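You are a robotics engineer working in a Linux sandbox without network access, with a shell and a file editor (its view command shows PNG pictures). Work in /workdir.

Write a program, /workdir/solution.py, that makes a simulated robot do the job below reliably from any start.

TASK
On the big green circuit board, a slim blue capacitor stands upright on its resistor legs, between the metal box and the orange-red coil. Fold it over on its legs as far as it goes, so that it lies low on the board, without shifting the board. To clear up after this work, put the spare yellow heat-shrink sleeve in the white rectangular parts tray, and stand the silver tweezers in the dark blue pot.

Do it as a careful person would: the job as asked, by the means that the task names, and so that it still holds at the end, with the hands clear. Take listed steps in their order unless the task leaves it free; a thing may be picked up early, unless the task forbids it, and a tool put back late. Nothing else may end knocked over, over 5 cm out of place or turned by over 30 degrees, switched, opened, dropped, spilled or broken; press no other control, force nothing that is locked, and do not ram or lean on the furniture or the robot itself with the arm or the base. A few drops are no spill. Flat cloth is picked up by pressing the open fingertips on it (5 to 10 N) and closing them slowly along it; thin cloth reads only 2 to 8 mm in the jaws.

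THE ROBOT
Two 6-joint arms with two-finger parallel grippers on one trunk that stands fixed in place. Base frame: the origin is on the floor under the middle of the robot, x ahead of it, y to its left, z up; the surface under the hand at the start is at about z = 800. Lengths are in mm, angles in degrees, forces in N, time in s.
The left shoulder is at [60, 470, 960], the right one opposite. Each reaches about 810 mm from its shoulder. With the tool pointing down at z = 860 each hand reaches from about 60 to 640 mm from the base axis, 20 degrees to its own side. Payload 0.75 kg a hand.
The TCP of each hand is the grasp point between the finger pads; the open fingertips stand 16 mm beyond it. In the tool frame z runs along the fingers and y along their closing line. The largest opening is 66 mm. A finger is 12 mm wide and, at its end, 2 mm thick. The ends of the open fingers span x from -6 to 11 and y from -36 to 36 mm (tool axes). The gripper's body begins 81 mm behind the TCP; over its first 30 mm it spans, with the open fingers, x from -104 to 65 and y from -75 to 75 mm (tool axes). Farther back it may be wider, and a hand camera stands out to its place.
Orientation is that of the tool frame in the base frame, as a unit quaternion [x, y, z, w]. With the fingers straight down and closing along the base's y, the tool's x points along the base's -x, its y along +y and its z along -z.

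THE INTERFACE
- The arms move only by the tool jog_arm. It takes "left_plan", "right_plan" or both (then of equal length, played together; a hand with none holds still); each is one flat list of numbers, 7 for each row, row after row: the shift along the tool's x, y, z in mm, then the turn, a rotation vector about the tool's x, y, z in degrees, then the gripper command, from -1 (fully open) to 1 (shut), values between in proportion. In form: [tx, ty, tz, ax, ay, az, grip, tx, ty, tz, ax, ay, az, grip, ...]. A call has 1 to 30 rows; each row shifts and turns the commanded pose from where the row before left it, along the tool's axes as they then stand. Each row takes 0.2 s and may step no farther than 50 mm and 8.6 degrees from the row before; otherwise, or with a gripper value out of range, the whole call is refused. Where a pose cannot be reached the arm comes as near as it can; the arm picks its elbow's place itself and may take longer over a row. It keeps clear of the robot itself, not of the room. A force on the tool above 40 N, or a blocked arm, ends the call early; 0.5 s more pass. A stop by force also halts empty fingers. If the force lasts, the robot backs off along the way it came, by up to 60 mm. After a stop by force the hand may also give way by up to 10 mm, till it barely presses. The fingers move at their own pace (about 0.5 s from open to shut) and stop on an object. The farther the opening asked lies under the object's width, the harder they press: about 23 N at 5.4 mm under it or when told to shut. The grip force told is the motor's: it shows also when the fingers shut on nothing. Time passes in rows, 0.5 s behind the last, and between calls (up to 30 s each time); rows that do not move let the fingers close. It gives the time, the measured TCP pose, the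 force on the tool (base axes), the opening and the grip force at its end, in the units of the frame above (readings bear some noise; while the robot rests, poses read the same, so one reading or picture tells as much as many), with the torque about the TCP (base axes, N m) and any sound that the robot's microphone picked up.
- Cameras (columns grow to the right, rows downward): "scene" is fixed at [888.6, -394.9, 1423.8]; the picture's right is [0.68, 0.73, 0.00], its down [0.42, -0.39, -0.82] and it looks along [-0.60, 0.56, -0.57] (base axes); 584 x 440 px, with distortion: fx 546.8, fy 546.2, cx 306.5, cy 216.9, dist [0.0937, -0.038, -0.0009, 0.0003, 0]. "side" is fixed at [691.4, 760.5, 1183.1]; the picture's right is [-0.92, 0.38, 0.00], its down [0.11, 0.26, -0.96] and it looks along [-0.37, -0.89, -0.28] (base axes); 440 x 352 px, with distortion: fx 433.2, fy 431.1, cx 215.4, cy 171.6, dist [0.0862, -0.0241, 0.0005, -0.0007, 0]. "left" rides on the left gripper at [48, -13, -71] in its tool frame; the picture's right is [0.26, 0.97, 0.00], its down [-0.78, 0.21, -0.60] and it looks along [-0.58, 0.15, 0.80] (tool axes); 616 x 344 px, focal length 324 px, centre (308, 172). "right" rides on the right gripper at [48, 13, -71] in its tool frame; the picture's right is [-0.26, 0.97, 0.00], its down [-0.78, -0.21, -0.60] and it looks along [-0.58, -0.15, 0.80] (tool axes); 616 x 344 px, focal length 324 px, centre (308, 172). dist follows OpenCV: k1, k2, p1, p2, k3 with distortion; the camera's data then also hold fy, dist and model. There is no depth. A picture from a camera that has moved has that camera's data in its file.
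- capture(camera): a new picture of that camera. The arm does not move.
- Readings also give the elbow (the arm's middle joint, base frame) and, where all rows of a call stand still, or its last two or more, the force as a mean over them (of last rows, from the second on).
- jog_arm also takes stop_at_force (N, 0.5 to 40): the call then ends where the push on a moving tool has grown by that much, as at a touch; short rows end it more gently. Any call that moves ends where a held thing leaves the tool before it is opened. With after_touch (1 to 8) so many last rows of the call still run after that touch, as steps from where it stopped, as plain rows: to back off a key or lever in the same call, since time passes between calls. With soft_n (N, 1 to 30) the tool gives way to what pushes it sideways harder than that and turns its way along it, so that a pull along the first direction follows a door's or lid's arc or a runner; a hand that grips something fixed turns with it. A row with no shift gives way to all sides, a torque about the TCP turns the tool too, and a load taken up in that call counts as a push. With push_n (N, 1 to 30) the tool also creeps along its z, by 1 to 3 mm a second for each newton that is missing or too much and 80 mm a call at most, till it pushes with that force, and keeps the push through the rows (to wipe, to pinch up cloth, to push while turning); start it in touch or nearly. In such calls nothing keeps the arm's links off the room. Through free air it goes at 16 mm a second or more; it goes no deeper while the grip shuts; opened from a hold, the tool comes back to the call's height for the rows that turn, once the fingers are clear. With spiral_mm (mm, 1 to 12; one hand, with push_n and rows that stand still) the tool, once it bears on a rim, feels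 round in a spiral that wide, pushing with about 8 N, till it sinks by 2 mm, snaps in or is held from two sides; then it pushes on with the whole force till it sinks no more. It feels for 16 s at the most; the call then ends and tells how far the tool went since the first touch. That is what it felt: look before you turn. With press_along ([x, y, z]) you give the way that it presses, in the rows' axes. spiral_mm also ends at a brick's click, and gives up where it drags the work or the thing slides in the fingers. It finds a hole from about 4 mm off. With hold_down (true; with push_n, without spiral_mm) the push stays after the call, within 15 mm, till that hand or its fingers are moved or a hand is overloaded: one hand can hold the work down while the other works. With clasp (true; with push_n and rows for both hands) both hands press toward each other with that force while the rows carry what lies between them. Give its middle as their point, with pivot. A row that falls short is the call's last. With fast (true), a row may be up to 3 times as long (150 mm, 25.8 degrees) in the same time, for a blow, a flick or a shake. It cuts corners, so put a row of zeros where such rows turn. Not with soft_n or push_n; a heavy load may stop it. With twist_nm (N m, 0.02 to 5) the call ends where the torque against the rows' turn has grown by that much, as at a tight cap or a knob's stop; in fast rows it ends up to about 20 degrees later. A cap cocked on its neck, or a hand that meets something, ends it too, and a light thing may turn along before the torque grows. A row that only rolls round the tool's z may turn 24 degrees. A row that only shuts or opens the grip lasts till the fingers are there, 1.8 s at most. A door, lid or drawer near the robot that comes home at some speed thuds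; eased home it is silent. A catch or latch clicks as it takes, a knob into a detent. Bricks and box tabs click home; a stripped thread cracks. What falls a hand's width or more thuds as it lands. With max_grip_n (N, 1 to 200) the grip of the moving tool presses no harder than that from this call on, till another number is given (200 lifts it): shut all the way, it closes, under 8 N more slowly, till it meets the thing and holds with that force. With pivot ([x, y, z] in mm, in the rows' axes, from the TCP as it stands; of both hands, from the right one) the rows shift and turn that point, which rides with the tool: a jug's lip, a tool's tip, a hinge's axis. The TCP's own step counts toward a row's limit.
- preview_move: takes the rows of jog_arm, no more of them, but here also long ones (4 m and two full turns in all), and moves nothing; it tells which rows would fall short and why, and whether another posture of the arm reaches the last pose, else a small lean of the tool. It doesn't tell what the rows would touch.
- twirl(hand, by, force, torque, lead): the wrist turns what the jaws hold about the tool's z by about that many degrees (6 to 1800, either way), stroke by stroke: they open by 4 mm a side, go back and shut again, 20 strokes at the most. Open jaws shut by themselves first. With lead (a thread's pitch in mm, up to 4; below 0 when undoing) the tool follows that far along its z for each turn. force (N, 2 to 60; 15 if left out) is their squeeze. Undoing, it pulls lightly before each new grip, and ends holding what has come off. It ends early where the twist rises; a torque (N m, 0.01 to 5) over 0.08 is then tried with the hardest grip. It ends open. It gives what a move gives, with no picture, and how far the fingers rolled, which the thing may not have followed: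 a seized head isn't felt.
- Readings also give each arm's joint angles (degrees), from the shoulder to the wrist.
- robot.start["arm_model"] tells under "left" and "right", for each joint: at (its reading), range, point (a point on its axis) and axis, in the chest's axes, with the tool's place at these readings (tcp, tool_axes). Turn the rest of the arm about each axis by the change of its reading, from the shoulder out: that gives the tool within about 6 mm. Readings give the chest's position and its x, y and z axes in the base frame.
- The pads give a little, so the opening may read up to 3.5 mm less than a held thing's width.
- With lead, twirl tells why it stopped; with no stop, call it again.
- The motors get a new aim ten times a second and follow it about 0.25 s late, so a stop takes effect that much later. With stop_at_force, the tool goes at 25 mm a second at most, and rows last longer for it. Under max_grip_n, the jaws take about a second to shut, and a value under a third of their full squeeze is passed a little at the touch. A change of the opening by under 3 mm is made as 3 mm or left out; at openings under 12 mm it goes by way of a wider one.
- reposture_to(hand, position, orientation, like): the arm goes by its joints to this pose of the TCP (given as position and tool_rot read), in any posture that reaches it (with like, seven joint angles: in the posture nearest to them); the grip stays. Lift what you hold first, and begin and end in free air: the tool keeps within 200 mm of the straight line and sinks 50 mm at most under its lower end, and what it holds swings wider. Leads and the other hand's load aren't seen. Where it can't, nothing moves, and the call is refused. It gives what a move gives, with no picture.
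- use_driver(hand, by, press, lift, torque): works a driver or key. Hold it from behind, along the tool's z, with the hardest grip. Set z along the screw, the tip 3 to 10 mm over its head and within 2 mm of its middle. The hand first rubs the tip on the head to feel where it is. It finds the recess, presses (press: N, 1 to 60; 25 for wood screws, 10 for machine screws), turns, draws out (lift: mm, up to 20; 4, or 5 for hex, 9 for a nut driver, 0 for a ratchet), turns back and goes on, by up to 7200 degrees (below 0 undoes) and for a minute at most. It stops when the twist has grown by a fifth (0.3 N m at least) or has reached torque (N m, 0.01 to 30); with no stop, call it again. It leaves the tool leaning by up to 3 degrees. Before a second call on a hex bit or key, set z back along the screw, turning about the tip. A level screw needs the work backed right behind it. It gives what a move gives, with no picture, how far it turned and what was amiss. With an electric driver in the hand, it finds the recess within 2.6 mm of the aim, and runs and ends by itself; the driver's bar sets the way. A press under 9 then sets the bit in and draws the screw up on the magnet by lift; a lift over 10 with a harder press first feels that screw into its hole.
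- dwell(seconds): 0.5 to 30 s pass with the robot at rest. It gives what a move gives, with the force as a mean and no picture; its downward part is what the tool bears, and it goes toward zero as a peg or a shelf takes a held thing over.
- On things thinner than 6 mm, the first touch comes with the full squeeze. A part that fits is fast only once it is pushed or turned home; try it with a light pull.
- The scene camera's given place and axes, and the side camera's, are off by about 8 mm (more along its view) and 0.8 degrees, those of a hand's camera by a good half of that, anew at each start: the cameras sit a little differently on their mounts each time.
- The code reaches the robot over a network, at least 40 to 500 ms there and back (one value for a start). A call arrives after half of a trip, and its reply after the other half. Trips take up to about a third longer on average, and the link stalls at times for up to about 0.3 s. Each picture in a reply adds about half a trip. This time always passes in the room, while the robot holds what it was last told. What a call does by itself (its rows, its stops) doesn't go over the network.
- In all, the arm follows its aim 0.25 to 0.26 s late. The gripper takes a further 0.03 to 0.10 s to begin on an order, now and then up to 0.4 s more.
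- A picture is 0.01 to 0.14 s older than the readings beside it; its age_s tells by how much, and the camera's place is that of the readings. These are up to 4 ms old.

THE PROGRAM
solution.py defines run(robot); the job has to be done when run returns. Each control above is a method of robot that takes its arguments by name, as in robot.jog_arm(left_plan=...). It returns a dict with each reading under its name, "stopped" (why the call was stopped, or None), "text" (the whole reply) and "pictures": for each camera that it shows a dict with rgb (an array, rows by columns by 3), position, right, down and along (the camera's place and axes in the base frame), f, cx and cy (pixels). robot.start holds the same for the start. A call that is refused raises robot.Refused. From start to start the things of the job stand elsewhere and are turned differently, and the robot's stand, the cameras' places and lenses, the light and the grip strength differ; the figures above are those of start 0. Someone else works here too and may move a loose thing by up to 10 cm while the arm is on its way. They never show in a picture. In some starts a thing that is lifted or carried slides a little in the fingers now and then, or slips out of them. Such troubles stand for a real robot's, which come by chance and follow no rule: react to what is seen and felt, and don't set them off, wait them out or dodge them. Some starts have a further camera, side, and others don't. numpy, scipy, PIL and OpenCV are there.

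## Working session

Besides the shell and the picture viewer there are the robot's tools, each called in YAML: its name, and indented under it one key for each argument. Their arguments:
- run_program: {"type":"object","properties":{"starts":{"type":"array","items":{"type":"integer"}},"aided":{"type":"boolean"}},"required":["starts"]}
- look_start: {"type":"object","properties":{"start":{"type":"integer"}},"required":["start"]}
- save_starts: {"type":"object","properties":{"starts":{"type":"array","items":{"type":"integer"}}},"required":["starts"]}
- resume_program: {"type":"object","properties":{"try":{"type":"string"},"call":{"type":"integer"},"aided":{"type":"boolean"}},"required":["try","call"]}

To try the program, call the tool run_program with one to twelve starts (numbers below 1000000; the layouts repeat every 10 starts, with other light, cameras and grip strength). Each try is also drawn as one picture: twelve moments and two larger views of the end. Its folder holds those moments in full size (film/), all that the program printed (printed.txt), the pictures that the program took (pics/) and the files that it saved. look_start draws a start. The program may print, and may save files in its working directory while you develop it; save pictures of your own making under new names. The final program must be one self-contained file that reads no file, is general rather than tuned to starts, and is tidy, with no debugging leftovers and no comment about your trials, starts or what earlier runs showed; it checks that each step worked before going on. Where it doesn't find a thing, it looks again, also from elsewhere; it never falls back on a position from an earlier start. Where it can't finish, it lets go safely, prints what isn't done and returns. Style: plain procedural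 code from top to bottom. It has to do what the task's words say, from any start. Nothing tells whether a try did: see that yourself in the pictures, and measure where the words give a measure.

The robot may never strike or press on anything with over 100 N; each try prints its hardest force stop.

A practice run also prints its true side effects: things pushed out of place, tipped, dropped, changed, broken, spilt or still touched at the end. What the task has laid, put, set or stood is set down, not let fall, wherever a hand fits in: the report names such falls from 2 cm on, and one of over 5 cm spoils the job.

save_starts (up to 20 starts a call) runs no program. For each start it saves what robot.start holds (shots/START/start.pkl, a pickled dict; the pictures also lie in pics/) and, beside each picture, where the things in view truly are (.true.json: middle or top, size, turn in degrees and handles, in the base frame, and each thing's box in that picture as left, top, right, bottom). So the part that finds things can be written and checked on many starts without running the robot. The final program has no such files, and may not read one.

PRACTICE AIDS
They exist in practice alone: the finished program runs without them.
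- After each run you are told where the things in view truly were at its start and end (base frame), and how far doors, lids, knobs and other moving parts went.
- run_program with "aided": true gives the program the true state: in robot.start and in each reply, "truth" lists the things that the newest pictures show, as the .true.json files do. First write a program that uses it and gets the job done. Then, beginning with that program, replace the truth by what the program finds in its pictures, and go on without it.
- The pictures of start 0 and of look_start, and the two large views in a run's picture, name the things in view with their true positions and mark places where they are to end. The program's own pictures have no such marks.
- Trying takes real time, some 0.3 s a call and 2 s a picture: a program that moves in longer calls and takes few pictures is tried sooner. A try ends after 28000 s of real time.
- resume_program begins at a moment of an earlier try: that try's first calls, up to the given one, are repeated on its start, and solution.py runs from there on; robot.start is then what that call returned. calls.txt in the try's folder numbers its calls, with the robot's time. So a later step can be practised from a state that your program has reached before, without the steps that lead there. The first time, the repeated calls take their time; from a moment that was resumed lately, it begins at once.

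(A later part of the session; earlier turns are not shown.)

run_program:
  starts: [520,521,522,523,524,525,526,527,528,529]
  aided: false

```text
start 520: the program ran to its end; ended at 382 s after 171 calls; force stops 0; side effects: none; picture: runs/067_start520/film.png
truly, at the start (base frame, mm): upright blue capacitor middle [663.0, 161.0, 824.0], turned to -0.0 degrees (shut 0.0, open 68.0); wide heat-shrink sleeve middle [410.0, 270.0, 803.0], turned -90.0 degrees; white parts tray top [380.0, 150.0, 803.0], turned -90.0 degrees; curved tweezers middle [357.0, 31.0, 801.0], turned 173.0 degrees; tool pot middle [443.0, -106.0, 840.0], turned 17.0 degrees; cement resistor middle [362.0, 150.0, 806.0], turned -96.0 degrees; tweezers leaf middle [357.0, 31.0, 805.0], turned to 5.0 degrees (shut 5.0, open 0.0); cement resistor middle [386.0, 150.0, 806.0], turned -82.0 degrees; white parts tray middle [380.0, 150.0, 807.0], turned -90.0 degrees; one-amp ceramic fuse middle [416.0, 166.0, 806.0], turned -90.0 degrees; two-amp ceramic fuse middle [410.0, 136.0, 806.0], turned -70.0 degrees; wide heat-shrink sleeve middle [534.0, -72.0, 805.0], turned -80.0 degrees; thin heat-shrink sleeve middle [538.0, -2.0, 803.0], turned -70.0 degrees; solid-core audio wire middle [581.0, -122.0, 803.0], turned -90.0 degrees; video chip middle [609.0, 172.0, 811.0], turned -90.0 degrees; test cartridge middle [546.0, -240.0, 809.0], turned -90.0 degrees
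truly, at the end (base frame, mm): upright blue capacitor middle [687.0, 159.0, 813.0], turned to 67.2 degrees (shut 0.0, open 68.0); wide heat-shrink sleeve middle [346.0, 163.0, 806.0], turned 169.0 degrees; white parts tray top [382.0, 149.0, 803.0], turned -90.0 degrees; curved tweezers middle [450.0, -114.0, 851.0], turned -41.0 degrees; tool pot middle [443.0, -106.0, 840.0], turned 17.0 degrees; flux brush middle [559.0, 395.0, 807.0], turned -28.0 degrees; iron cord middle [599.0, -400.0, 806.0]; block battery middle [593.0, -565.0, 808.0], turned 105.0 degrees; one-amp ceramic fuse middle [417.0, 165.0, 806.0], turned -90.0 degrees; cement resistor middle [363.0, 149.0, 806.0], turned -96.0 degrees; cement resistor middle [387.0, 149.0, 806.0], turned -82.0 degrees; white parts tray middle [382.0, 149.0, 807.0], turned -90.0 degrees; solvent dish middle [650.0, 435.0, 815.0], turned -90.0 degrees; red test lead middle [547.0, -688.0, 806.0]; test cartridge middle [546.0, -240.0, 809.0], turned -90.0 degrees; two-amp ceramic fuse middle [411.0, 135.0, 806.0], turned -70.0 degrees
truly, parts that move: upright blue capacitor turns from 0 (shut) to 68 (open) degrees: -0 at the start, -0 to 67.2 on the way, 67.2 at the end; tweezers leaf turns from 5 (shut) to 0 (open) degrees: 5 at the start, 5 to 5 on the way, 5 at the end; phase trimmer wheel turns from -130 (shut) to 130 (open) degrees: -0 at the start, -0 to -0 on the way, -0 at the end; hue trimmer wheel turns from -130 (shut) to 130 (open) degrees: -0 at the start, -0 to -0 on the way, -0 at the end; channel switch slides from 0 (shut) to 5 (open) mm: 0 at the start, 0 to 0.2 on the way, 0.2 at the end; board power switch slides from 0 (shut) to 6 (open) mm: 0 at the start, 0 to 0.2 on the way, 0.2 at the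 end; reset button slides from 0 (shut) to 2 (open) mm: -0 at the start, -0 to -0 on the way, -0 at the end
Done: fold the capacitor over
Done: put the sleeve in the tray
Done: stand the tweezers in the pot

start 521: the program ran to its end; ended at 347 s after 138 calls; force stops 0; side effects: none; picture: runs/067_start521/film.png
truly, at the start (base frame, mm): upright blue capacitor middle [663.0, 161.0, 824.0], turned to -0.0 degrees (shut 0.0, open 68.0); wide heat-shrink sleeve middle [410.0, 270.0, 803.0], turned -90.0 degrees; white parts tray top [380.0, 150.0, 803.0], turned -90.0 degrees; curved tweezers middle [336.0, 26.0, 801.0], turned -164.0 degrees; tool pot middle [374.0, -86.0, 840.0], turned -68.0 degrees; tweezers leaf middle [335.0, 26.0, 805.0], turned to 5.0 degrees (shut 5.0, open 0.0); cement resistor middle [362.0, 150.0, 806.0], turned -96.0 degrees; cement resistor middle [386.0, 150.0, 806.0], turned -82.0 degrees; white parts tray middle [380.0, 150.0, 807.0], turned -90.0 degrees; one-amp ceramic fuse middle [416.0, 166.0, 806.0], turned -90.0 degrees; two-amp ceramic fuse middle [410.0, 136.0, 806.0], turned -70.0 degrees; wide heat-shrink sleeve middle [534.0, -72.0, 805.0], turned -80.0 degrees; thin heat-shrink sleeve middle [538.0, -2.0, 803.0], turned -70.0 degrees; solid-core audio wire middle [581.0, -122.0, 803.0], turned -90.0 degrees; processor chip middle [600.0, 8.0, 811.0], turned -90.0 degrees; flux brush middle [559.0, 395.0, 807.0], turned -28.0 degrees
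truly, at the end (base frame, mm): upright blue capacitor middle [680.0, 161.0, 813.0], turned to 68.0 degrees (shut 0.0, open 68.0); wide heat-shrink sleeve middle [346.0, 167.0, 806.0], turned 163.0 degrees; white parts tray top [382.0, 147.0, 803.0], turned -90.0 degrees; curved tweezers middle [388.0, -113.0, 863.0], turned -53.0 degrees; tool pot middle [374.0, -86.0, 840.0], turned -68.0 degrees; flux brush middle [559.0, 395.0, 807.0], turned -28.0 degrees; iron cord middle [599.0, -400.0, 806.0]; block battery middle [593.0, -565.0, 808.0], turned 105.0 degrees; one-amp ceramic fuse middle [419.0, 163.0, 806.0], turned -90.0 degrees; cement resistor middle [366.0, 147.0, 806.0], turned -96.0 degrees; cement resistor middle [390.0, 147.0, 806.0], turned -82.0 degrees; white parts tray middle [382.0, 147.0, 807.0], turned -90.0 degrees; red test lead middle [547.0, -688.0, 806.0]; tweezers leaf middle [384.0, -111.0, 864.0], turned to 5.0 degrees (shut 5.0, open 0.0); test cartridge middle [546.0, -240.0, 809.0], turned -90.0 degrees; solvent dish middle [650.0, 435.0, 815.0], turned -90.0 degrees
truly, parts that move: upright blue capacitor turns from 0 (shut) to 68 (open) degrees: -0 at the start, -0 to 68 on the way, 68 at the end; tweezers leaf turns from 5 (shut) to 0 (open) degrees: 5 at the start, 4.9 to 5 on the way, 5 at the end; phase trimmer wheel turns from -130 (shut) to 130 (open) degrees: -0 at the start, -0 to -0 on the way, -0 at the end; hue trimmer wheel turns from -130 (shut) to 130 (open) degrees: -0 at the start, -0 to -0 on the way, -0 at the end; channel switch slides from 0 (shut) to 5 (open) mm: 0 at the start, 0 to 0 on the way, 0 at the end; board power switch slides from 0 (shut) to 6 (open) mm: 0 at the start, 0 to 0.1 on the way, 0.1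 at the end; reset button slides from 0 (shut) to 2 (open) mm: -0 at the start, -0 to -0 on the way, -0 at the end
Done: fold the capacitor over
Done: put the sleeve in the tray
Done: stand the tweezers in the pot

start 522: the program ran to its end; ended at 656 s after 270 calls; force stops 0; side effects: none; picture: runs/067_start522/film.png
truly, at the start (base frame, mm): upright blue capacitor middle [663.0, 111.0, 824.0], turned to -0.0 degrees (shut 0.0, open 68.0); wide heat-shrink sleeve middle [410.0, 220.0, 803.0], turned -90.0 degrees; white parts tray top [380.0, 100.0, 803.0], turned -90.0 degrees; curved tweezers middle [403.0, -45.0, 801.0], turned 18.0 degrees; tool pot middle [406.0, -245.0, 840.0], turned -177.0 degrees; tweezers leaf middle [404.0, -45.0, 805.0], turned to 5.0 degrees (shut 5.0, open 0.0); cement resistor middle [362.0, 100.0, 806.0], turned -96.0 degrees; cement resistor middle [386.0, 100.0, 806.0], turned -82.0 degrees; white parts tray middle [380.0, 100.0, 807.0], turned -90.0 degrees; two-amp ceramic fuse middle [410.0, 86.0, 806.0], turned -70.0 degrees; wide heat-shrink sleeve middle [534.0, -122.0, 805.0], turned -80.0 degrees; one-amp ceramic fuse middle [416.0, 116.0, 806.0], turned -90.0 degrees; thin heat-shrink sleeve middle [538.0, -52.0, 803.0], turned -70.0 degrees; solid-core audio wire middle [580.0, -172.0, 803.0], turned -90.0 degrees; processor chip middle [599.0, -42.0, 811.0], turned -90.0 degrees; test cartridge middle [546.0, -290.0, 809.0], turned -90.0 degrees
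truly, at the end (base frame, mm): upright blue capacitor middle [677.0, 109.0, 815.0], turned to 61.4 degrees (shut 0.0, open 68.0); wide heat-shrink sleeve middle [344.0, 91.0, 806.0], turned -168.0 degrees; white parts tray top [381.0, 99.0, 803.0], turned -90.0 degrees; curved tweezers middle [416.0, -241.0, 851.0], turned 36.0 degrees; tool pot middle [406.0, -245.0, 840.0], turned -177.0 degrees; tweezers leaf middle [413.0, -244.0, 853.0], turned to 5.0 degrees (shut 5.0, open 0.0); iron cord middle [599.0, -450.0, 806.0]; test cartridge middle [545.0, -291.0, 809.0], turned -90.0 degrees; block battery middle [593.0, -616.0, 808.0], turned 105.0 degrees; flux brush middle [559.0, 345.0, 807.0], turned -28.0 degrees; red test lead middle [546.0, -738.0, 806.0]; wand cable middle [648.0, 539.0, 807.0]; solvent dish middle [650.0, 385.0, 815.0], turned -90.0 degrees; block battery middle [668.0, -585.0, 808.0], turned 80.0 degrees; soldering iron middle [722.0, -470.0, 840.0], turned -90.0 degrees; video upgrade board middle [617.0, -251.0, 804.0], turned -90.0 degrees
truly, parts that move: upright blue capacitor turns from 0 (shut) to 68 (open) degrees: -0 at the start, -0 to 61.4 on the way, 61.4 at the end; tweezers leaf turns from 5 (shut) to 0 (open) degrees: 5 at the start, 4.7 to 5 on the way, 5 at the end; board power switch slides from 0 (shut) to 6 (open) mm: 0 at the start, 0 to 0.3 on the way, 0.3 at the end; vice screw knob turns from 0 (shut) to 2340 (open) degrees: 0 at the start, 0 to 0 on the way, 0 at the end; phase trimmer wheel turns from -130 (shut) to 130 (open) degrees: -0 at the start, -0 to -0 on the way, -0 at the end; hue trimmer wheel turns from -130 (shut) to 130 (open) degrees: -0 at the start, -0 to -0 on the way, -0 at the end; channel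 switch slides from 0 (shut) to 5 (open) mm: 0 at the start, 0 to 0.1 on the way, 0.1 at the end; reset button slides from 0 (shut) to 2 (open) mm: -0 at the start, -0 to -0 on the way, -0 at the end
Done: fold the capacitor over
Done: put the sleeve in the tray
Done: stand the tweezers in the pot

start 523: the program ran to its end; ended at 298 s after 139 calls; force stops 0; side effects: none; picture: runs/067_start523/film.png
truly, at the start (base frame, mm): upright blue capacitor middle [663.0, 161.0, 824.0], turned to -0.0 degrees (shut 0.0, open 68.0); wide heat-shrink sleeve middle [410.0, 270.0, 803.0], turned -90.0 degrees; white parts tray top [380.0, 150.0, 803.0], turned -90.0 degrees; curved tweezers middle [302.0, 24.0, 801.0], turned -131.0 degrees; tool pot middle [424.0, 44.0, 840.0], turned 168.0 degrees; tweezers leaf middle [302.0, 24.0, 805.0], turned to 5.0 degrees (shut 5.0, open 0.0); cement resistor middle [362.0, 150.0, 806.0], turned -96.0 degrees; cement resistor middle [386.0, 150.0, 806.0], turned -82.0 degrees; white parts tray middle [380.0, 150.0, 807.0], turned -90.0 degrees; two-amp ceramic fuse middle [410.0, 136.0, 806.0], turned -70.0 degrees; one-amp ceramic fuse middle [416.0, 166.0, 806.0], turned -90.0 degrees; wide heat-shrink sleeve middle [534.0, -72.0, 805.0], turned -80.0 degrees; thin heat-shrink sleeve middle [538.0, -2.0, 803.0], turned -70.0 degrees; processor chip middle [600.0, 8.0, 811.0], turned -90.0 degrees; solid-core audio wire middle [581.0, -122.0, 803.0], turned -90.0 degrees; board power switch middle [612.0, -44.0, 816.0], slid to 0.0 (shut 0.0, open 6.0)
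truly, at the end (base frame, mm): upright blue capacitor middle [680.0, 161.0, 813.0], turned to 68.0 degrees (shut 0.0, open 68.0); wide heat-shrink sleeve middle [346.0, 167.0, 806.0], turned 161.0 degrees; white parts tray top [377.0, 151.0, 803.0], turned -90.0 degrees; curved tweezers middle [431.0, 36.0, 851.0], turned -39.0 degrees; tool pot middle [424.0, 44.0, 840.0], turned 168.0 degrees; flux brush middle [559.0, 395.0, 807.0], turned -28.0 degrees; block battery middle [593.0, -565.0, 808.0], turned 105.0 degrees; iron cord middle [599.0, -400.0, 806.0]; red test lead middle [547.0, -688.0, 806.0]; one-amp ceramic fuse middle [415.0, 166.0, 806.0], turned -90.0 degrees; cement resistor middle [361.0, 150.0, 806.0], turned -96.0 degrees; cement resistor middle [385.0, 150.0, 806.0], turned -82.0 degrees; white parts tray middle [377.0, 151.0, 807.0], turned -90.0 degrees; test cartridge middle [546.0, -240.0, 809.0], turned -90.0 degrees; solvent dish middle [650.0, 435.0, 815.0], turned -90.0 degrees; black test lead middle [579.0, -700.0, 809.0]
truly, parts that move: upright blue capacitor turns from 0 (shut) to 68 (open) degrees: -0 at the start, -0 to 68 on the way, 68 at the end; tweezers leaf turns from 5 (shut) to 0 (open) degrees: 5 at the start, 4.8 to 5 on the way, 5 at the end; board power switch slides from 0 (shut) to 6 (open) mm: 0 at the start, 0 to 0.1 on the way, 0.1 at the end; phase trimmer wheel turns from -130 (shut) to 130 (open) degrees: -0 at the start, -0 to -0 on the way, -0 at the end; hue trimmer wheel turns from -130 (shut) to 130 (open) degrees: -0 at the start, -0 to -0 on the way, -0 at the end; channel switch slides from 0 (shut) to 5 (open) mm: 0 at the start, 0 to 0 on the way, 0 at the end; reset button slides from 0 (shut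) to 2 (open) mm: -0 at the start, -0 to -0 on the way, -0 at the end
Done: fold the capacitor over
Done: put the sleeve in the tray
Done: stand the tweezers in the pot

start 524: the program ran to its end; ended at 318 s after 141 calls; force stops 0; side effects: none; picture: runs/067_start524/film.png
truly, at the start (base frame, mm): upright blue capacitor middle [663.0, 211.0, 824.0], turned to -0.0 degrees (shut 0.0, open 68.0); wide heat-shrink sleeve middle [410.0, 320.0, 803.0], turned -90.0 degrees; white parts tray top [380.0, 200.0, 803.0], turned -90.0 degrees; curved tweezers middle [363.0, 93.0, 801.0], turned 153.0 degrees; tool pot middle [357.0, -18.0, 840.0], turned 47.0 degrees; tweezers leaf middle [363.0, 93.0, 805.0], turned to 5.0 degrees (shut 5.0, open 0.0); cement resistor middle [362.0, 200.0, 806.0], turned -96.0 degrees; two-amp ceramic fuse middle [410.0, 186.0, 806.0], turned -70.0 degrees; cement resistor middle [386.0, 200.0, 806.0], turned -82.0 degrees; white parts tray middle [380.0, 200.0, 807.0], turned -90.0 degrees; one-amp ceramic fuse middle [416.0, 216.0, 806.0], turned -90.0 degrees; wide heat-shrink sleeve middle [534.0, -22.0, 805.0], turned -80.0 degrees; thin heat-shrink sleeve middle [538.0, 48.0, 803.0], turned -70.0 degrees; solid-core audio wire middle [581.0, -72.0, 803.0], turned -90.0 degrees; test cartridge middle [546.0, -190.0, 809.0], turned -90.0 degrees; processor chip middle [600.0, 58.0, 811.0], turned -90.0 degrees
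truly, at the end (base frame, mm): upright blue capacitor middle [680.0, 211.0, 813.0], turned to 68.0 degrees (shut 0.0, open 68.0); wide heat-shrink sleeve middle [348.0, 212.0, 806.0], turned 163.0 degrees; white parts tray top [381.0, 199.0, 803.0], turned -90.0 degrees; curved tweezers middle [364.0, -21.0, 848.0], turned -67.0 degrees; tool pot middle [357.0, -18.0, 840.0], turned 47.0 degrees; flux brush middle [559.0, 445.0, 807.0], turned -28.0 degrees; one-amp ceramic fuse middle [417.0, 215.0, 806.0], turned -90.0 degrees; cement resistor middle [363.0, 199.0, 806.0], turned -96.0 degrees; cement resistor middle [387.0, 199.0, 806.0], turned -82.0 degrees; white parts tray middle [381.0, 199.0, 807.0], turned -90.0 degrees; block battery middle [593.0, -515.0, 808.0], turned 105.0 degrees; red test lead middle [547.0, -638.0, 806.0]; two-amp ceramic fuse middle [411.0, 185.0, 806.0], turned -70.0 degrees; solvent dish middle [650.0, 485.0, 815.0], turned -90.0 degrees; iron cord middle [599.0, -350.0, 806.0]; black test lead middle [579.0, -650.0, 809.0]
truly, parts that move: upright blue capacitor turns from 0 (shut) to 68 (open) degrees: -0 at the start, -0 to 68 on the way, 68 at the end; tweezers leaf turns from 5 (shut) to 0 (open) degrees: 5 at the start, 4.9 to 5 on the way, 5 at the end; phase trimmer wheel turns from -130 (shut) to 130 (open) degrees: -0 at the start, -0 to -0 on the way, 0 at the end; hue trimmer wheel turns from -130 (shut) to 130 (open) degrees: -0 at the start, -0 to -0 on the way, 0 at the end; board power switch slides from 0 (shut) to 6 (open) mm: 0 at the start, 0 to 0 on the way, 0 at the end; channel switch slides from 0 (shut) to 5 (open) mm: 0 at the start, 0 to 0 on the way, 0 at the end; reset button slides from 0 (shut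) to 2 (open) mm: -0 at the start, -0 to -0 on the way, -0 at the end
Done: fold the capacitor over
Done: put the sleeve in the tray
Done: stand the tweezers in the pot

start 525: the program ran to its end; ended at 350 s after 137 calls; force stops 0; side effects: none; picture: runs/067_start525/film.png
truly, at the start (base frame, mm): upright blue capacitor middle [663.0, 161.0, 824.0], turned to -0.0 degrees (shut 0.0, open 68.0); wide heat-shrink sleeve middle [410.0, 270.0, 803.0], turned -90.0 degrees; white parts tray top [380.0, 150.0, 803.0], turned -90.0 degrees; curved tweezers middle [361.0, -8.0, 801.0], turned 171.0 degrees; tool pot middle [328.0, -119.0, 840.0], turned -137.0 degrees; tweezers leaf middle [362.0, -8.0, 805.0], turned to 5.0 degrees (shut 5.0, open 0.0); cement resistor middle [362.0, 150.0, 806.0], turned -96.0 degrees; cement resistor middle [386.0, 150.0, 806.0], turned -82.0 degrees; white parts tray middle [380.0, 150.0, 807.0], turned -90.0 degrees; one-amp ceramic fuse middle [416.0, 166.0, 806.0], turned -90.0 degrees; two-amp ceramic fuse middle [410.0, 136.0, 806.0], turned -70.0 degrees; wide heat-shrink sleeve middle [534.0, -72.0, 805.0], turned -80.0 degrees; thin heat-shrink sleeve middle [538.0, -2.0, 803.0], turned -70.0 degrees; solid-core audio wire middle [581.0, -122.0, 803.0], turned -90.0 degrees; test cartridge middle [546.0, -240.0, 809.0], turned -90.0 degrees; board power switch middle [612.0, -44.0, 816.0], slid to 0.0 (shut 0.0, open 6.0)
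truly, at the end (base frame, mm): upright blue capacitor middle [680.0, 161.0, 813.0], turned to 68.0 degrees (shut 0.0, open 68.0); wide heat-shrink sleeve middle [348.0, 167.0, 806.0], turned 168.0 degrees; white parts tray top [383.0, 149.0, 803.0], turned -90.0 degrees; curved tweezers middle [339.0, -147.0, 863.0], turned -43.0 degrees; tool pot middle [328.0, -119.0, 840.0], turned -137.0 degrees; flux brush middle [559.0, 395.0, 807.0], turned -28.0 degrees; block battery middle [593.0, -565.0, 808.0], turned 105.0 degrees; iron cord middle [599.0, -400.0, 806.0]; tweezers leaf middle [338.0, -143.0, 864.0], turned to 5.0 degrees (shut 5.0, open 0.0); red test lead middle [547.0, -688.0, 806.0]; one-amp ceramic fuse middle [418.0, 165.0, 806.0], turned -90.0 degrees; cement resistor middle [364.0, 149.0, 806.0], turned -96.0 degrees; cement resistor middle [388.0, 149.0, 806.0], turned -81.0 degrees; white parts tray middle [383.0, 149.0, 807.0], turned -90.0 degrees; test cartridge middle [546.0, -240.0, 809.0], turned -90.0 degrees; solvent dish middle [650.0, 435.0, 815.0], turned -90.0 degrees
truly, parts that move: upright blue capacitor turns from 0 (shut) to 68 (open) degrees: -0 at the start, -0 to 68 on the way, 68 at the end; tweezers leaf turns from 5 (shut) to 0 (open) degrees: 5 at the start, 4.7 to 5 on the way, 5 at the end; board power switch slides from 0 (shut) to 6 (open) mm: 0 at the start, 0 to 0.1 on the way, 0 at the end; phase trimmer wheel turns from -130 (shut) to 130 (open) degrees: -0 at the start, -0 to -0 on the way, 0 at the end; hue trimmer wheel turns from -130 (shut) to 130 (open) degrees: -0 at the start, -0 to -0 on the way, 0 at the end; channel switch slides from 0 (shut) to 5 (open) mm: 0 at the start, 0 to 0 on the way, 0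 at the end; reset button slides from 0 (shut) to 2 (open) mm: -0 at the start, -0 to -0 on the way, -0 at the end
Done: fold the capacitor over
Done: put the sleeve in the tray
Done: stand the tweezers in the pot

start 526: the program ran to its end; ended at 357 s after 147 calls; force stops 0; side effects: none; picture: runs/067_start526/film.png
truly, at the start (base frame, mm): upright blue capacitor middle [663.0, 161.0, 824.0], turned to -0.0 degrees (shut 0.0, open 68.0); wide heat-shrink sleeve middle [410.0, 270.0, 803.0], turned -90.0 degrees; white parts tray top [380.0, 150.0, 803.0], turned -90.0 degrees; curved tweezers middle [347.0, -11.0, 801.0], turned -104.0 degrees; tool pot middle [388.0, -204.0, 840.0], turned 53.0 degrees; tweezers leaf middle [347.0, -11.0, 805.0], turned to 5.0 degrees (shut 5.0, open 0.0); cement resistor middle [362.0, 150.0, 806.0], turned -96.0 degrees; cement resistor middle [386.0, 150.0, 806.0], turned -82.0 degrees; white parts tray middle [380.0, 150.0, 807.0], turned -90.0 degrees; one-amp ceramic fuse middle [416.0, 166.0, 806.0], turned -90.0 degrees; two-amp ceramic fuse middle [410.0, 136.0, 806.0], turned -70.0 degrees; wide heat-shrink sleeve middle [534.0, -72.0, 805.0], turned -80.0 degrees; thin heat-shrink sleeve middle [538.0, -2.0, 803.0], turned -70.0 degrees; solid-core audio wire middle [580.0, -122.0, 803.0], turned -90.0 degrees; test cartridge middle [546.0, -240.0, 809.0], turned -90.0 degrees; board power switch middle [612.0, -44.0, 816.0], slid to 0.0 (shut 0.0, open 6.0)
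truly, at the end (base frame, mm): upright blue capacitor middle [680.0, 161.0, 813.0], turned to 68.0 degrees (shut 0.0, open 68.0); wide heat-shrink sleeve middle [345.0, 164.0, 806.0], turned 167.0 degrees; white parts tray top [377.0, 150.0, 803.0], turned -90.0 degrees; curved tweezers middle [411.0, -184.0, 864.0], turned 58.0 degrees; tool pot middle [388.0, -204.0, 840.0], turned 53.0 degrees; tweezers leaf middle [408.0, -186.0, 865.0], turned to 5.0 degrees (shut 5.0, open 0.0); flux brush middle [559.0, 395.0, 807.0], turned -28.0 degrees; iron cord middle [599.0, -400.0, 806.0]; block battery middle [593.0, -566.0, 808.0], turned 105.0 degrees; test cartridge middle [546.0, -240.0, 809.0], turned -90.0 degrees; red test lead middle [546.0, -688.0, 806.0]; one-amp ceramic fuse middle [414.0, 166.0, 806.0], turned -90.0 degrees; cement resistor middle [360.0, 150.0, 806.0], turned -96.0 degrees; cement resistor middle [384.0, 150.0, 806.0], turned -82.0 degrees; white parts tray middle [377.0, 150.0, 807.0], turned -90.0 degrees; solvent dish middle [650.0, 435.0, 815.0], turned -90.0 degrees
truly, parts that move: upright blue capacitor turns from 0 (shut) to 68 (open) degrees: -0 at the start, -0 to 68 on the way, 68 at the end; tweezers leaf turns from 5 (shut) to 0 (open) degrees: 5 at the start, 4.7 to 5 on the way, 5 at the end; board power switch slides from 0 (shut) to 6 (open) mm: 0 at the start, 0 to 0 on the way, 0 at the end; phase trimmer wheel turns from -130 (shut) to 130 (open) degrees: -0 at the start, -0 to -0 on the way, 0 at the end; hue trimmer wheel turns from -130 (shut) to 130 (open) degrees: -0 at the start, -0 to -0 on the way, 0 at the end; channel switch slides from 0 (shut) to 5 (open) mm: 0 at the start, 0 to 0 on the way, 0 at the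 end; reset button slides from 0 (shut) to 2 (open) mm: -0 at the start, -0 to -0 on the way, -0 at the end
Done: fold the capacitor over
Done: put the sleeve in the tray
Done: stand the tweezers in the pot

start 527: the program ran to its end; ended at 493 s after 195 calls; force stops 0; side effects: none; picture: runs/067_start527/film.png
truly, at the start (base frame, mm): upright blue capacitor middle [663.0, 111.0, 824.0], turned to -0.0 degrees (shut 0.0, open 68.0); wide heat-shrink sleeve middle [410.0, 220.0, 803.0], turned -90.0 degrees; white parts tray top [380.0, 100.0, 803.0], turned -90.0 degrees; curved tweezers middle [299.0, 35.0, 801.0], turned 91.0 degrees; tool pot middle [348.0, -247.0, 840.0], turned 53.0 degrees; tweezers leaf middle [299.0, 35.0, 805.0], turned to 5.0 degrees (shut 5.0, open 0.0); cement resistor middle [362.0, 100.0, 806.0], turned -96.0 degrees; cement resistor middle [386.0, 100.0, 806.0], turned -82.0 degrees; white parts tray middle [380.0, 100.0, 807.0], turned -90.0 degrees; two-amp ceramic fuse middle [410.0, 86.0, 806.0], turned -70.0 degrees; one-amp ceramic fuse middle [416.0, 116.0, 806.0], turned -90.0 degrees; thin heat-shrink sleeve middle [538.0, -52.0, 803.0], turned -70.0 degrees; wide heat-shrink sleeve middle [534.0, -122.0, 805.0], turned -80.0 degrees; processor chip middle [599.0, -42.0, 811.0], turned -90.0 degrees; solid-core audio wire middle [580.0, -172.0, 803.0], turned -90.0 degrees; board power switch middle [612.0, -94.0, 816.0], slid to 0.0 (shut 0.0, open 6.0)
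truly, at the end (base frame, mm): upright blue capacitor middle [680.0, 110.0, 813.0], turned to 68.0 degrees (shut 0.0, open 68.0); wide heat-shrink sleeve middle [348.0, 114.0, 806.0], turned 169.0 degrees; white parts tray top [384.0, 98.0, 803.0], turned -90.0 degrees; curved tweezers middle [355.0, -241.0, 850.0], turned 29.0 degrees; tool pot middle [348.0, -247.0, 840.0], turned 53.0 degrees; tweezers leaf middle [354.0, -244.0, 852.0], turned to 5.0 degrees (shut 5.0, open 0.0); iron cord middle [599.0, -450.0, 806.0]; test cartridge middle [546.0, -290.0, 809.0], turned -90.0 degrees; flux brush middle [559.0, 345.0, 807.0], turned -28.0 degrees; block battery middle [593.0, -616.0, 808.0], turned 105.0 degrees; wand cable middle [648.0, 539.0, 807.0]; red test lead middle [546.0, -738.0, 806.0]; solvent dish middle [650.0, 385.0, 815.0], turned -90.0 degrees; block battery middle [668.0, -585.0, 808.0], turned 80.0 degrees; soldering iron middle [722.0, -470.0, 840.0], turned -90.0 degrees; black test lead middle [579.0, -750.0, 809.0]
truly, parts that move: upright blue capacitor turns from 0 (shut) to 68 (open) degrees: -0 at the start, -0 to 68 on the way, 68 at the end; tweezers leaf turns from 5 (shut) to 0 (open) degrees: 5 at the start, 4.8 to 5 on the way, 5 at the end; board power switch slides from 0 (shut) to 6 (open) mm: 0 at the start, 0 to 0 on the way, 0 at the end; phase trimmer wheel turns from -130 (shut) to 130 (open) degrees: -0 at the start, -0 to -0 on the way, -0 at the end; hue trimmer wheel turns from -130 (shut) to 130 (open) degrees: -0 at the start, -0 to -0 on the way, -0 at the end; channel switch slides from 0 (shut) to 5 (open) mm: 0 at the start, 0 to 0 on the way, 0 at the end; reset button slides from 0 (shut) to 2 (open) mm: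 -0 at the start, -0 to -0 on the way, -0 at the end; tubing box lid turns from 0 (shut) to 110 (open) degrees: -0 at the start, -0 to -0 on the way, -0 at the end
Done: fold the capacitor over
Done: put the sleeve in the tray
Done: stand the tweezers in the pot

start 528: the program ran to its end; ended at 384 s after 155 calls; force stops 0; side effects: none; picture: runs/067_start528/film.png
truly, at the start (base frame, mm): upright blue capacitor middle [663.0, 161.0, 824.0], turned to -0.0 degrees (shut 0.0, open 68.0); wide heat-shrink sleeve middle [410.0, 270.0, 803.0], turned -90.0 degrees; white parts tray top [380.0, 150.0, 803.0], turned -90.0 degrees; curved tweezers middle [316.0, 3.0, 801.0], turned -100.0 degrees; tool pot middle [438.0, -191.0, 840.0], turned -26.0 degrees; tweezers leaf middle [316.0, 3.0, 805.0], turned to 5.0 degrees (shut 5.0, open 0.0); cement resistor middle [362.0, 150.0, 806.0], turned -96.0 degrees; cement resistor middle [386.0, 150.0, 806.0], turned -82.0 degrees; white parts tray middle [380.0, 150.0, 807.0], turned -90.0 degrees; two-amp ceramic fuse middle [410.0, 136.0, 806.0], turned -70.0 degrees; one-amp ceramic fuse middle [416.0, 166.0, 806.0], turned -90.0 degrees; wide heat-shrink sleeve middle [534.0, -72.0, 805.0], turned -80.0 degrees; thin heat-shrink sleeve middle [538.0, -2.0, 803.0], turned -70.0 degrees; solid-core audio wire middle [580.0, -122.0, 803.0], turned -90.0 degrees; test cartridge middle [546.0, -240.0, 809.0], turned -90.0 degrees; video chip middle [609.0, 172.0, 811.0], turned -90.0 degrees
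truly, at the end (base frame, mm): upright blue capacitor middle [680.0, 160.0, 813.0], turned to 68.0 degrees (shut 0.0, open 68.0); wide heat-shrink sleeve middle [354.0, 124.0, 806.0], turned -102.0 degrees; white parts tray top [381.0, 149.0, 803.0], turned -90.0 degrees; curved tweezers middle [441.0, -186.0, 849.0], turned 29.0 degrees; tool pot middle [438.0, -191.0, 840.0], turned -26.0 degrees; flux brush middle [559.0, 395.0, 807.0], turned -28.0 degrees; tweezers leaf middle [444.0, -189.0, 848.0], turned to 5.0 degrees (shut 5.0, open 0.0); block battery middle [593.0, -566.0, 808.0], turned 105.0 degrees; iron cord middle [599.0, -400.0, 806.0]; red test lead middle [546.0, -688.0, 806.0]; cement resistor middle [364.0, 155.0, 806.0], turned -94.0 degrees; one-amp ceramic fuse middle [417.0, 166.0, 806.0], turned -90.0 degrees; cement resistor middle [387.0, 150.0, 806.0], turned -82.0 degrees; test cartridge middle [546.0, -241.0, 809.0], turned -90.0 degrees; white parts tray middle [381.0, 149.0, 807.0], turned -90.0 degrees; solvent dish middle [650.0, 435.0, 815.0], turned -90.0 degrees
truly, parts that move: upright blue capacitor turns from 0 (shut) to 68 (open) degrees: -0 at the start, -0 to 68 on the way, 68 at the end; tweezers leaf turns from 5 (shut) to 0 (open) degrees: 5 at the start, 5 to 5 on the way, 5 at the end; phase trimmer wheel turns from -130 (shut) to 130 (open) degrees: -0 at the start, -0 to -0 on the way, -0 at the end; hue trimmer wheel turns from -130 (shut) to 130 (open) degrees: -0 at the start, -0 to -0 on the way, -0 at the end; channel switch slides from 0 (shut) to 5 (open) mm: 0 at the start, 0 to 0 on the way, 0 at the end; board power switch slides from 0 (shut) to 6 (open) mm: 0 at the start, 0 to 0.1 on the way, 0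 at the end; reset button slides from 0 (shut) to 2 (open) mm: -0 at the start, -0 to -0 on the way, -0 at the end
Done: fold the capacitor over
Done: put the sleeve in the tray
Done: stand the tweezers in the pot

start 529: the program ran to its end; ended at 494 s after 220 calls; force stops 0; side effects: none; picture: runs/067_start529/film.png
truly, at the start (base frame, mm): upright blue capacitor middle [663.0, 161.0, 824.0], turned to -0.0 degrees (shut 0.0, open 68.0); wide heat-shrink sleeve middle [410.0, 270.0, 803.0], turned -90.0 degrees; white parts tray top [380.0, 150.0, 803.0], turned -90.0 degrees; curved tweezers middle [471.0, 101.0, 801.0], turned -95.0 degrees; tool pot middle [434.0, -123.0, 840.0], turned 92.0 degrees; one-amp ceramic fuse middle [416.0, 166.0, 806.0], turned -90.0 degrees; flux brush middle [559.0, 395.0, 807.0], turned -28.0 degrees; cement resistor middle [386.0, 150.0, 806.0], turned -82.0 degrees; cement resistor middle [362.0, 150.0, 806.0], turned -96.0 degrees; white parts tray middle [380.0, 150.0, 807.0], turned -90.0 degrees; two-amp ceramic fuse middle [410.0, 136.0, 806.0], turned -70.0 degrees; tweezers leaf middle [471.0, 101.0, 805.0], turned to 5.0 degrees (shut 5.0, open 0.0); wide heat-shrink sleeve middle [534.0, -72.0, 805.0], turned -80.0 degrees; video chip middle [609.0, 172.0, 811.0], turned -90.0 degrees; solvent dish middle [650.0, 435.0, 815.0], turned -90.0 degrees; thin heat-shrink sleeve middle [538.0, -2.0, 803.0], turned -70.0 degrees
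truly, at the end (base frame, mm): upright blue capacitor middle [680.0, 161.0, 813.0], turned to 68.0 degrees (shut 0.0, open 68.0); wide heat-shrink sleeve middle [345.0, 165.0, 806.0], turned 167.0 degrees; white parts tray top [377.0, 151.0, 803.0], turned -90.0 degrees; curved tweezers middle [454.0, -149.0, 864.0], turned 144.0 degrees; tool pot middle [434.0, -123.0, 840.0], turned 92.0 degrees; flux brush middle [559.0, 395.0, 807.0], turned -28.0 degrees; iron cord middle [599.0, -400.0, 806.0]; block battery middle [593.0, -565.0, 808.0], turned 105.0 degrees; tweezers leaf middle [451.0, -146.0, 865.0], turned to 5.0 degrees (shut 5.0, open 0.0); one-amp ceramic fuse middle [414.0, 166.0, 806.0], turned -90.0 degrees; red test lead middle [547.0, -688.0, 806.0]; cement resistor middle [360.0, 150.0, 806.0], turned -97.0 degrees; cement resistor middle [383.0, 150.0, 806.0], turned -82.0 degrees; white parts tray middle [377.0, 151.0, 807.0], turned -90.0 degrees; test cartridge middle [546.0, -240.0, 809.0], turned -90.0 degrees; solvent dish middle [650.0, 435.0, 815.0], turned -90.0 degrees
truly, parts that move: upright blue capacitor turns from 0 (shut) to 68 (open) degrees: -0 at the start, -0 to 68 on the way, 68 at the end; tweezers leaf turns from 5 (shut) to 0 (open) degrees: 5 at the start, 4.1 to 5 on the way, 5 at the end; phase trimmer wheel turns from -130 (shut) to 130 (open) degrees: -0 at the start, -0 to -0 on the way, -0 at the end; hue trimmer wheel turns from -130 (shut) to 130 (open) degrees: -0 at the start, -0 to -0 on the way, -0 at the end; board power switch slides from 0 (shut) to 6 (open) mm: 0 at the start, 0 to 0 on the way, 0 at the end; channel switch slides from 0 (shut) to 5 (open) mm: 0 at the start, 0 to 0 on the way, 0 at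 the end; reset button slides from 0 (shut) to 2 (open) mm: -0 at the start, -0 to -0 on the way, -0 at the end
Done: fold the capacitor over
Done: put the sleeve in the tray
Done: stand the tweezers in the pot
```

```bash
cd /workdir && ls && ls src && cat build.sh && echo ---- && sed -n 1,90p runs/067_start520/calls.txt | tr '\n' ';' && echo && ls runs/067_start520/pics | grep png | tr '\n' ' ' && echo && sed -n 1,200p runs/067_start522/calls.txt | tr '\n' ';'
```

```text
align.py
an2.py
an3.py
an4.py
an5.py
an6.py
build.sh
calls.py
chk214.png
e1.py
e10.py
e11.py
e12.py
e13.py
e14.py
e15.py
e2.py
e3.py
e4.py
e5.py
e6.py
e7.py
e8.py
e9.py
edit1.py
edit2.py
edit3.py
edit4.py
edit5.py
edit6.py
edit7.py
edit8.py
ends.png
ev_cal.py
fake.py
final_20of20.py
final_v3.py
final_v4.py
foldviews.pkl
geo.py
hold4.png
kin.py
lastpics.py
leads.py
leads2.py
lg.py
lib0.py
map.pkl
map0.pkl
mkexp.py
mont.py
moved.py
o0.txt
o1.txt
pics
pots.pkl
presses.py
replay.py
runs
s214.png
sfm.py
shots
solution.py
src
src_bak_047fix
src_bak_ctxN
src_bak_v3
src_bak_v4
src_old
src_old2
start0
stiff.py
sub.py
summ.py
t1.py
t10.py
t11.py
t12.py
t13.py
t14.py
t15.py
t16.py
t17.py
t18.py
t19.py
t2.py
t20.py
t21.py
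t22.py
t23.py
t24.py
t25.py
t26.py
t27.py
t28.py
t29.py
t3.py
t30.py
t31.py
t32.py
t33.py
t34.py
t35.py
t36.py
t37.py
t38.py
t39.py
t4.py
t40.py
t41.py
t42.py
t43.py
t44.py
t45.py
t46.py
t47.py
t48.py
t49.py
t5.py
t50.py
t51.py
t52.py
t53.py
t54.py
t55.py
t56.py
t57.py
t58.py
t59.py
t6.py
t60.py
t61.py
t62.py
t7.py
t8.py
t9.py
track.py
tw_set.pkl
twviews.pkl
v
a_core.py
b_see.py
c_fold.py
c_fold_pinch.py.txt
c_fold_push.py.txt
d_tidy.py
dev.py
e_main.py
exp1.py
exp2.py
exp3.py
exp4.py
cat src/a_core.py src/b_see.py src/c_fold.py src/d_tidy.py src/e_main.py > solution.py
[ "$1" = final ] || cat src/dev.py >> solution.py
python -m pyflakes solution.py 2>/dev/null; python -c "import solution"
----
1 0.1 s capture;2 0.2 s capture;3 4.9 s jog_arm;4 8.2 s jog_arm;5 8.2 s capture;6 11.7 s jog_arm;7 11.8 s capture;8 14.8 s jog_arm;9 14.9 s capture;10 18.0 s jog_arm;11 18.1 s capture;12 24.9 s jog_arm;13 25.0 s capture;14 28.9 s jog_arm;15 29.0 s capture;16 32.3 s jog_arm;17 32.3 s capture;18 44.4 s jog_arm;19 44.4 s capture;20 44.6 s capture;21 50.1 s jog_arm;22 50.2 s capture;23 53.1 s jog_arm;24 53.2 s capture;25 56.7 s jog_arm;26 56.8 s capture;27 60.1 s jog_arm;28 60.2 s capture;29 67.1 s jog_arm;30 67.2 s capture;31 67.3 s capture;32 72.2 s jog_arm;33 72.3 s capture;34 80.3 s jog_arm;35 81.9 s jog_arm;36 84.0 s jog_arm;37 84.1 s capture;38 86.0 s jog_arm;39 88.0 s jog_arm;40 93.6 s jog_arm;41 93.7 s capture;42 97.4 s jog_arm;43 99.0 s jog_arm;44 101.4 s jog_arm;45 103.0 s jog_arm;46 104.8 s jog_arm;47 106.6 s jog_arm;48 108.8 s jog_arm;49 113.5 s jog_arm;50 115.5 s jog_arm;51 117.1 s jog_arm;52 121.7 s jog_arm;53 123.3 s jog_arm;54 129.3 s jog_arm;55 133.2 s jog_arm;56 133.2 s capture;57 137.1 s jog_arm;58 137.2 s capture;59 140.5 s jog_arm;60 140.6 s capture;61 146.4 s jog_arm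;62 153.1 s jog_arm;63 155.3 s jog_arm;64 156.9 s jog_arm;65 159.1 s jog_arm;66 159.2 s capture;67 161.0 s jog_arm;68 162.6 s jog_arm;69 168.2 s jog_arm;70 168.3 s capture;71 172.0 s jog_arm;72 173.8 s jog_arm;73 176.2 s jog_arm;74 178.0 s jog_arm;75 179.6 s jog_arm;76 181.8 s jog_arm;77 184.4 s jog_arm;78 186.8 s jog_arm;79 188.3 s jog_arm;80 192.6 s jog_arm;81 194.2 s jog_arm;82 200.2 s jog_arm;83 204.0 s jog_arm;84 204.1 s capture;85 208.0 s jog_arm;86 208.1 s capture;87 211.4 s jog_arm;88 211.5 s capture;89 217.4 s jog_arm;90 217.5 s capture;
000_left.png 000_right.png 000_scene.png 000_side.png 001_scene.png 002_side.png 006_left.png 008_left.png 011_left.png 013_left.png 016_left.png 018_left.png 021_left.png 024_scene.png 025_side.png 028_right.png 030_right.png 033_right.png 035_right.png 038_scene.png 039_side.png 042_right.png 047_right.png 053_left.png 073_left.png 076_left.png 078_left.png 086_right.png 091_left.png 108_left.png 110_left.png 113_left.png 115_scene.png 116_side.png 118_left.png 119_scene.png 121_scene.png 122_side.png 124_left.png 126_left.png 127_scene.png 129_scene.png 131_scene.png 132_left.png 144_scene.png 156_left.png 157_scene.png 159_left.png 161_left.png 162_scene.png 164_left.png 165_scene.png 167_scene.png 168_side.png 170_left.png 173_scene.png 175_scene.png 176_left.png 187_scene.png 195_left.png 198_left.png 200_left.png 
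1 0.1 s capture;2 0.2 s capture;3 4.7 s jog_arm;4 11.4 s jog_arm;5 12.7 s jog_arm;6 12.8 s capture;7 16.2 s jog_arm;8 16.3 s capture;9 19.4 s jog_arm;10 19.4 s capture;11 22.7 s jog_arm;12 22.8 s capture;13 29.3 s jog_arm;14 29.4 s capture;15 33.5 s jog_arm;16 33.6 s capture;17 37.1 s jog_arm;18 37.2 s capture;19 47.6 s jog_arm;20 47.7 s capture;21 47.8 s capture;22 53.1 s jog_arm;23 53.2 s capture;24 56.3 s jog_arm;25 56.4 s capture;26 59.5 s jog_arm;27 59.6 s capture;28 62.9 s jog_arm;29 62.9 s capture;30 69.2 s jog_arm;31 69.3 s capture;32 69.4 s capture;33 73.3 s jog_arm;34 73.4 s capture;35 84.5 s jog_arm;36 86.1 s jog_arm;37 88.1 s jog_arm;38 88.2 s capture;39 90.0 s jog_arm;40 91.6 s jog_arm;41 97.5 s jog_arm;42 97.6 s capture;43 101.3 s jog_arm;44 102.8 s jog_arm;45 109.5 s jog_arm;46 110.5 s jog_arm;47 112.1 s jog_arm;48 113.9 s jog_arm;49 116.1 s jog_arm;50 120.6 s jog_arm;51 126.8 s jog_arm;52 128.8 s jog_arm;53 131.2 s jog_arm;54 132.8 s jog_arm;55 138.4 s jog_arm;56 142.5 s jog_arm;57 142.6 s capture;58 146.7 s jog_arm;59 146.8 s capture;60 150.3 s jog_arm;61 150.4 s capture;62 156.9 s jog_arm;63 163.5 s jog_arm;64 165.1 s jog_arm;65 167.1 s jog_arm;66 167.2 s capture;67 168.8 s jog_arm;68 170.6 s jog_arm;69 176.5 s jog_arm;70 176.6 s capture;71 180.2 s jog_arm;72 182.0 s jog_arm;73 188.6 s jog_arm;74 189.6 s jog_arm;75 191.2 s jog_arm;76 193.2 s jog_arm;77 195.4 s jog_arm;78 197.8 s jog_arm;79 204.0 s jog_arm;80 206.4 s jog_arm;81 209.1 s jog_arm;82 210.6 s jog_arm;83 216.2 s jog_arm;84 220.1 s jog_arm;85 220.2 s capture;86 224.4 s jog_arm;87 224.4 s capture;88 228.0 s jog_arm;89 228.0 s capture;90 234.5 s jog_arm;91 241.3 s jog_arm;92 243.3 s jog_arm;93 245.5 s jog_arm;94 245.6 s capture;95 247.4 s jog_arm;96 249.0 s jog_arm;97 254.9 s jog_arm;98 255.0 s capture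;99 258.7 s jog_arm;100 260.3 s jog_arm;101 266.9 s jog_arm;102 267.7 s jog_arm;103 269.3 s jog_arm;104 271.3 s jog_arm;105 273.5 s jog_arm;106 275.9 s jog_arm;107 282.5 s jog_arm;108 284.5 s jog_arm;109 286.9 s jog_arm;110 288.5 s jog_arm;111 294.3 s jog_arm;112 298.4 s jog_arm;113 298.5 s capture;114 302.7 s jog_arm;115 302.8 s capture;116 306.3 s jog_arm;117 306.4 s capture;118 312.9 s jog_arm;119 319.5 s jog_arm;120 321.1 s jog_arm;121 323.3 s jog_arm;122 323.4 s capture;123 325.2 s jog_arm;124 326.9 s jog_arm;125 332.7 s jog_arm;126 332.8 s capture;127 336.5 s jog_arm;128 338.1 s jog_arm;129 344.9 s jog_arm;130 346.1 s jog_arm;131 347.7 s jog_arm;132 349.7 s jog_arm;133 351.9 s jog_arm;134 354.3 s jog_arm;135 360.7 s jog_arm;136 362.7 s jog_arm;137 365.1 s jog_arm;138 366.7 s jog_arm;139 372.3 s jog_arm;140 376.4 s jog_arm;141 376.5 s capture;142 380.6 s jog_arm;143 380.7 s capture;144 384.2 s jog_arm;145 384.3 s capture;146 390.8 s jog_arm;147 390.9 s capture;148 391.0 s capture;149 397.4 s jog_arm;150 397.4 s capture;151 398.3 s capture;152 403.2 s jog_arm;153 403.3 s capture;154 403.5 s capture;155 408.4 s jog_arm;156 408.5 s capture;157 413.7 s jog_arm;158 414.0 s capture;159 414.3 s capture;160 419.3 s jog_arm;161 419.4 s capture;162 423.6 s jog_arm;163 423.7 s capture;164 424.9 s capture;165 426.9 s jog_arm;166 429.3 s jog_arm;167 430.9 s jog_arm;168 432.3 s jog_arm;169 433.7 s jog_arm;170 434.9 s jog_arm;171 436.3 s jog_arm;172 438.3 s jog_arm;173 442.9 s jog_arm;174 442.9 s capture;175 445.4 s jog_arm;176 447.0 s jog_arm;177 449.0 s jog_arm;178 450.4 s jog_arm;179 451.8 s jog_arm;180 453.0 s jog_arm;181 455.2 s jog_arm;182 457.4 s jog_arm;183 460.2 s jog_arm;184 463.5 s jog_arm;185 463.5 s capture;186 464.4 s capture;187 467.6 s jog_arm;188 467.7 s capture;189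 470.6 s jog_arm;190 470.7 s capture;191 471.6 s capture;192 476.4 s jog_arm;193 476.5 s capture;194 476.8 s capture;195 483.7 s jog_arm;196 484.7 s jog_arm;197 484.8 s capture;198 484.9 s capture;199 495.8 s jog_arm;200 495.8 s capture;
```

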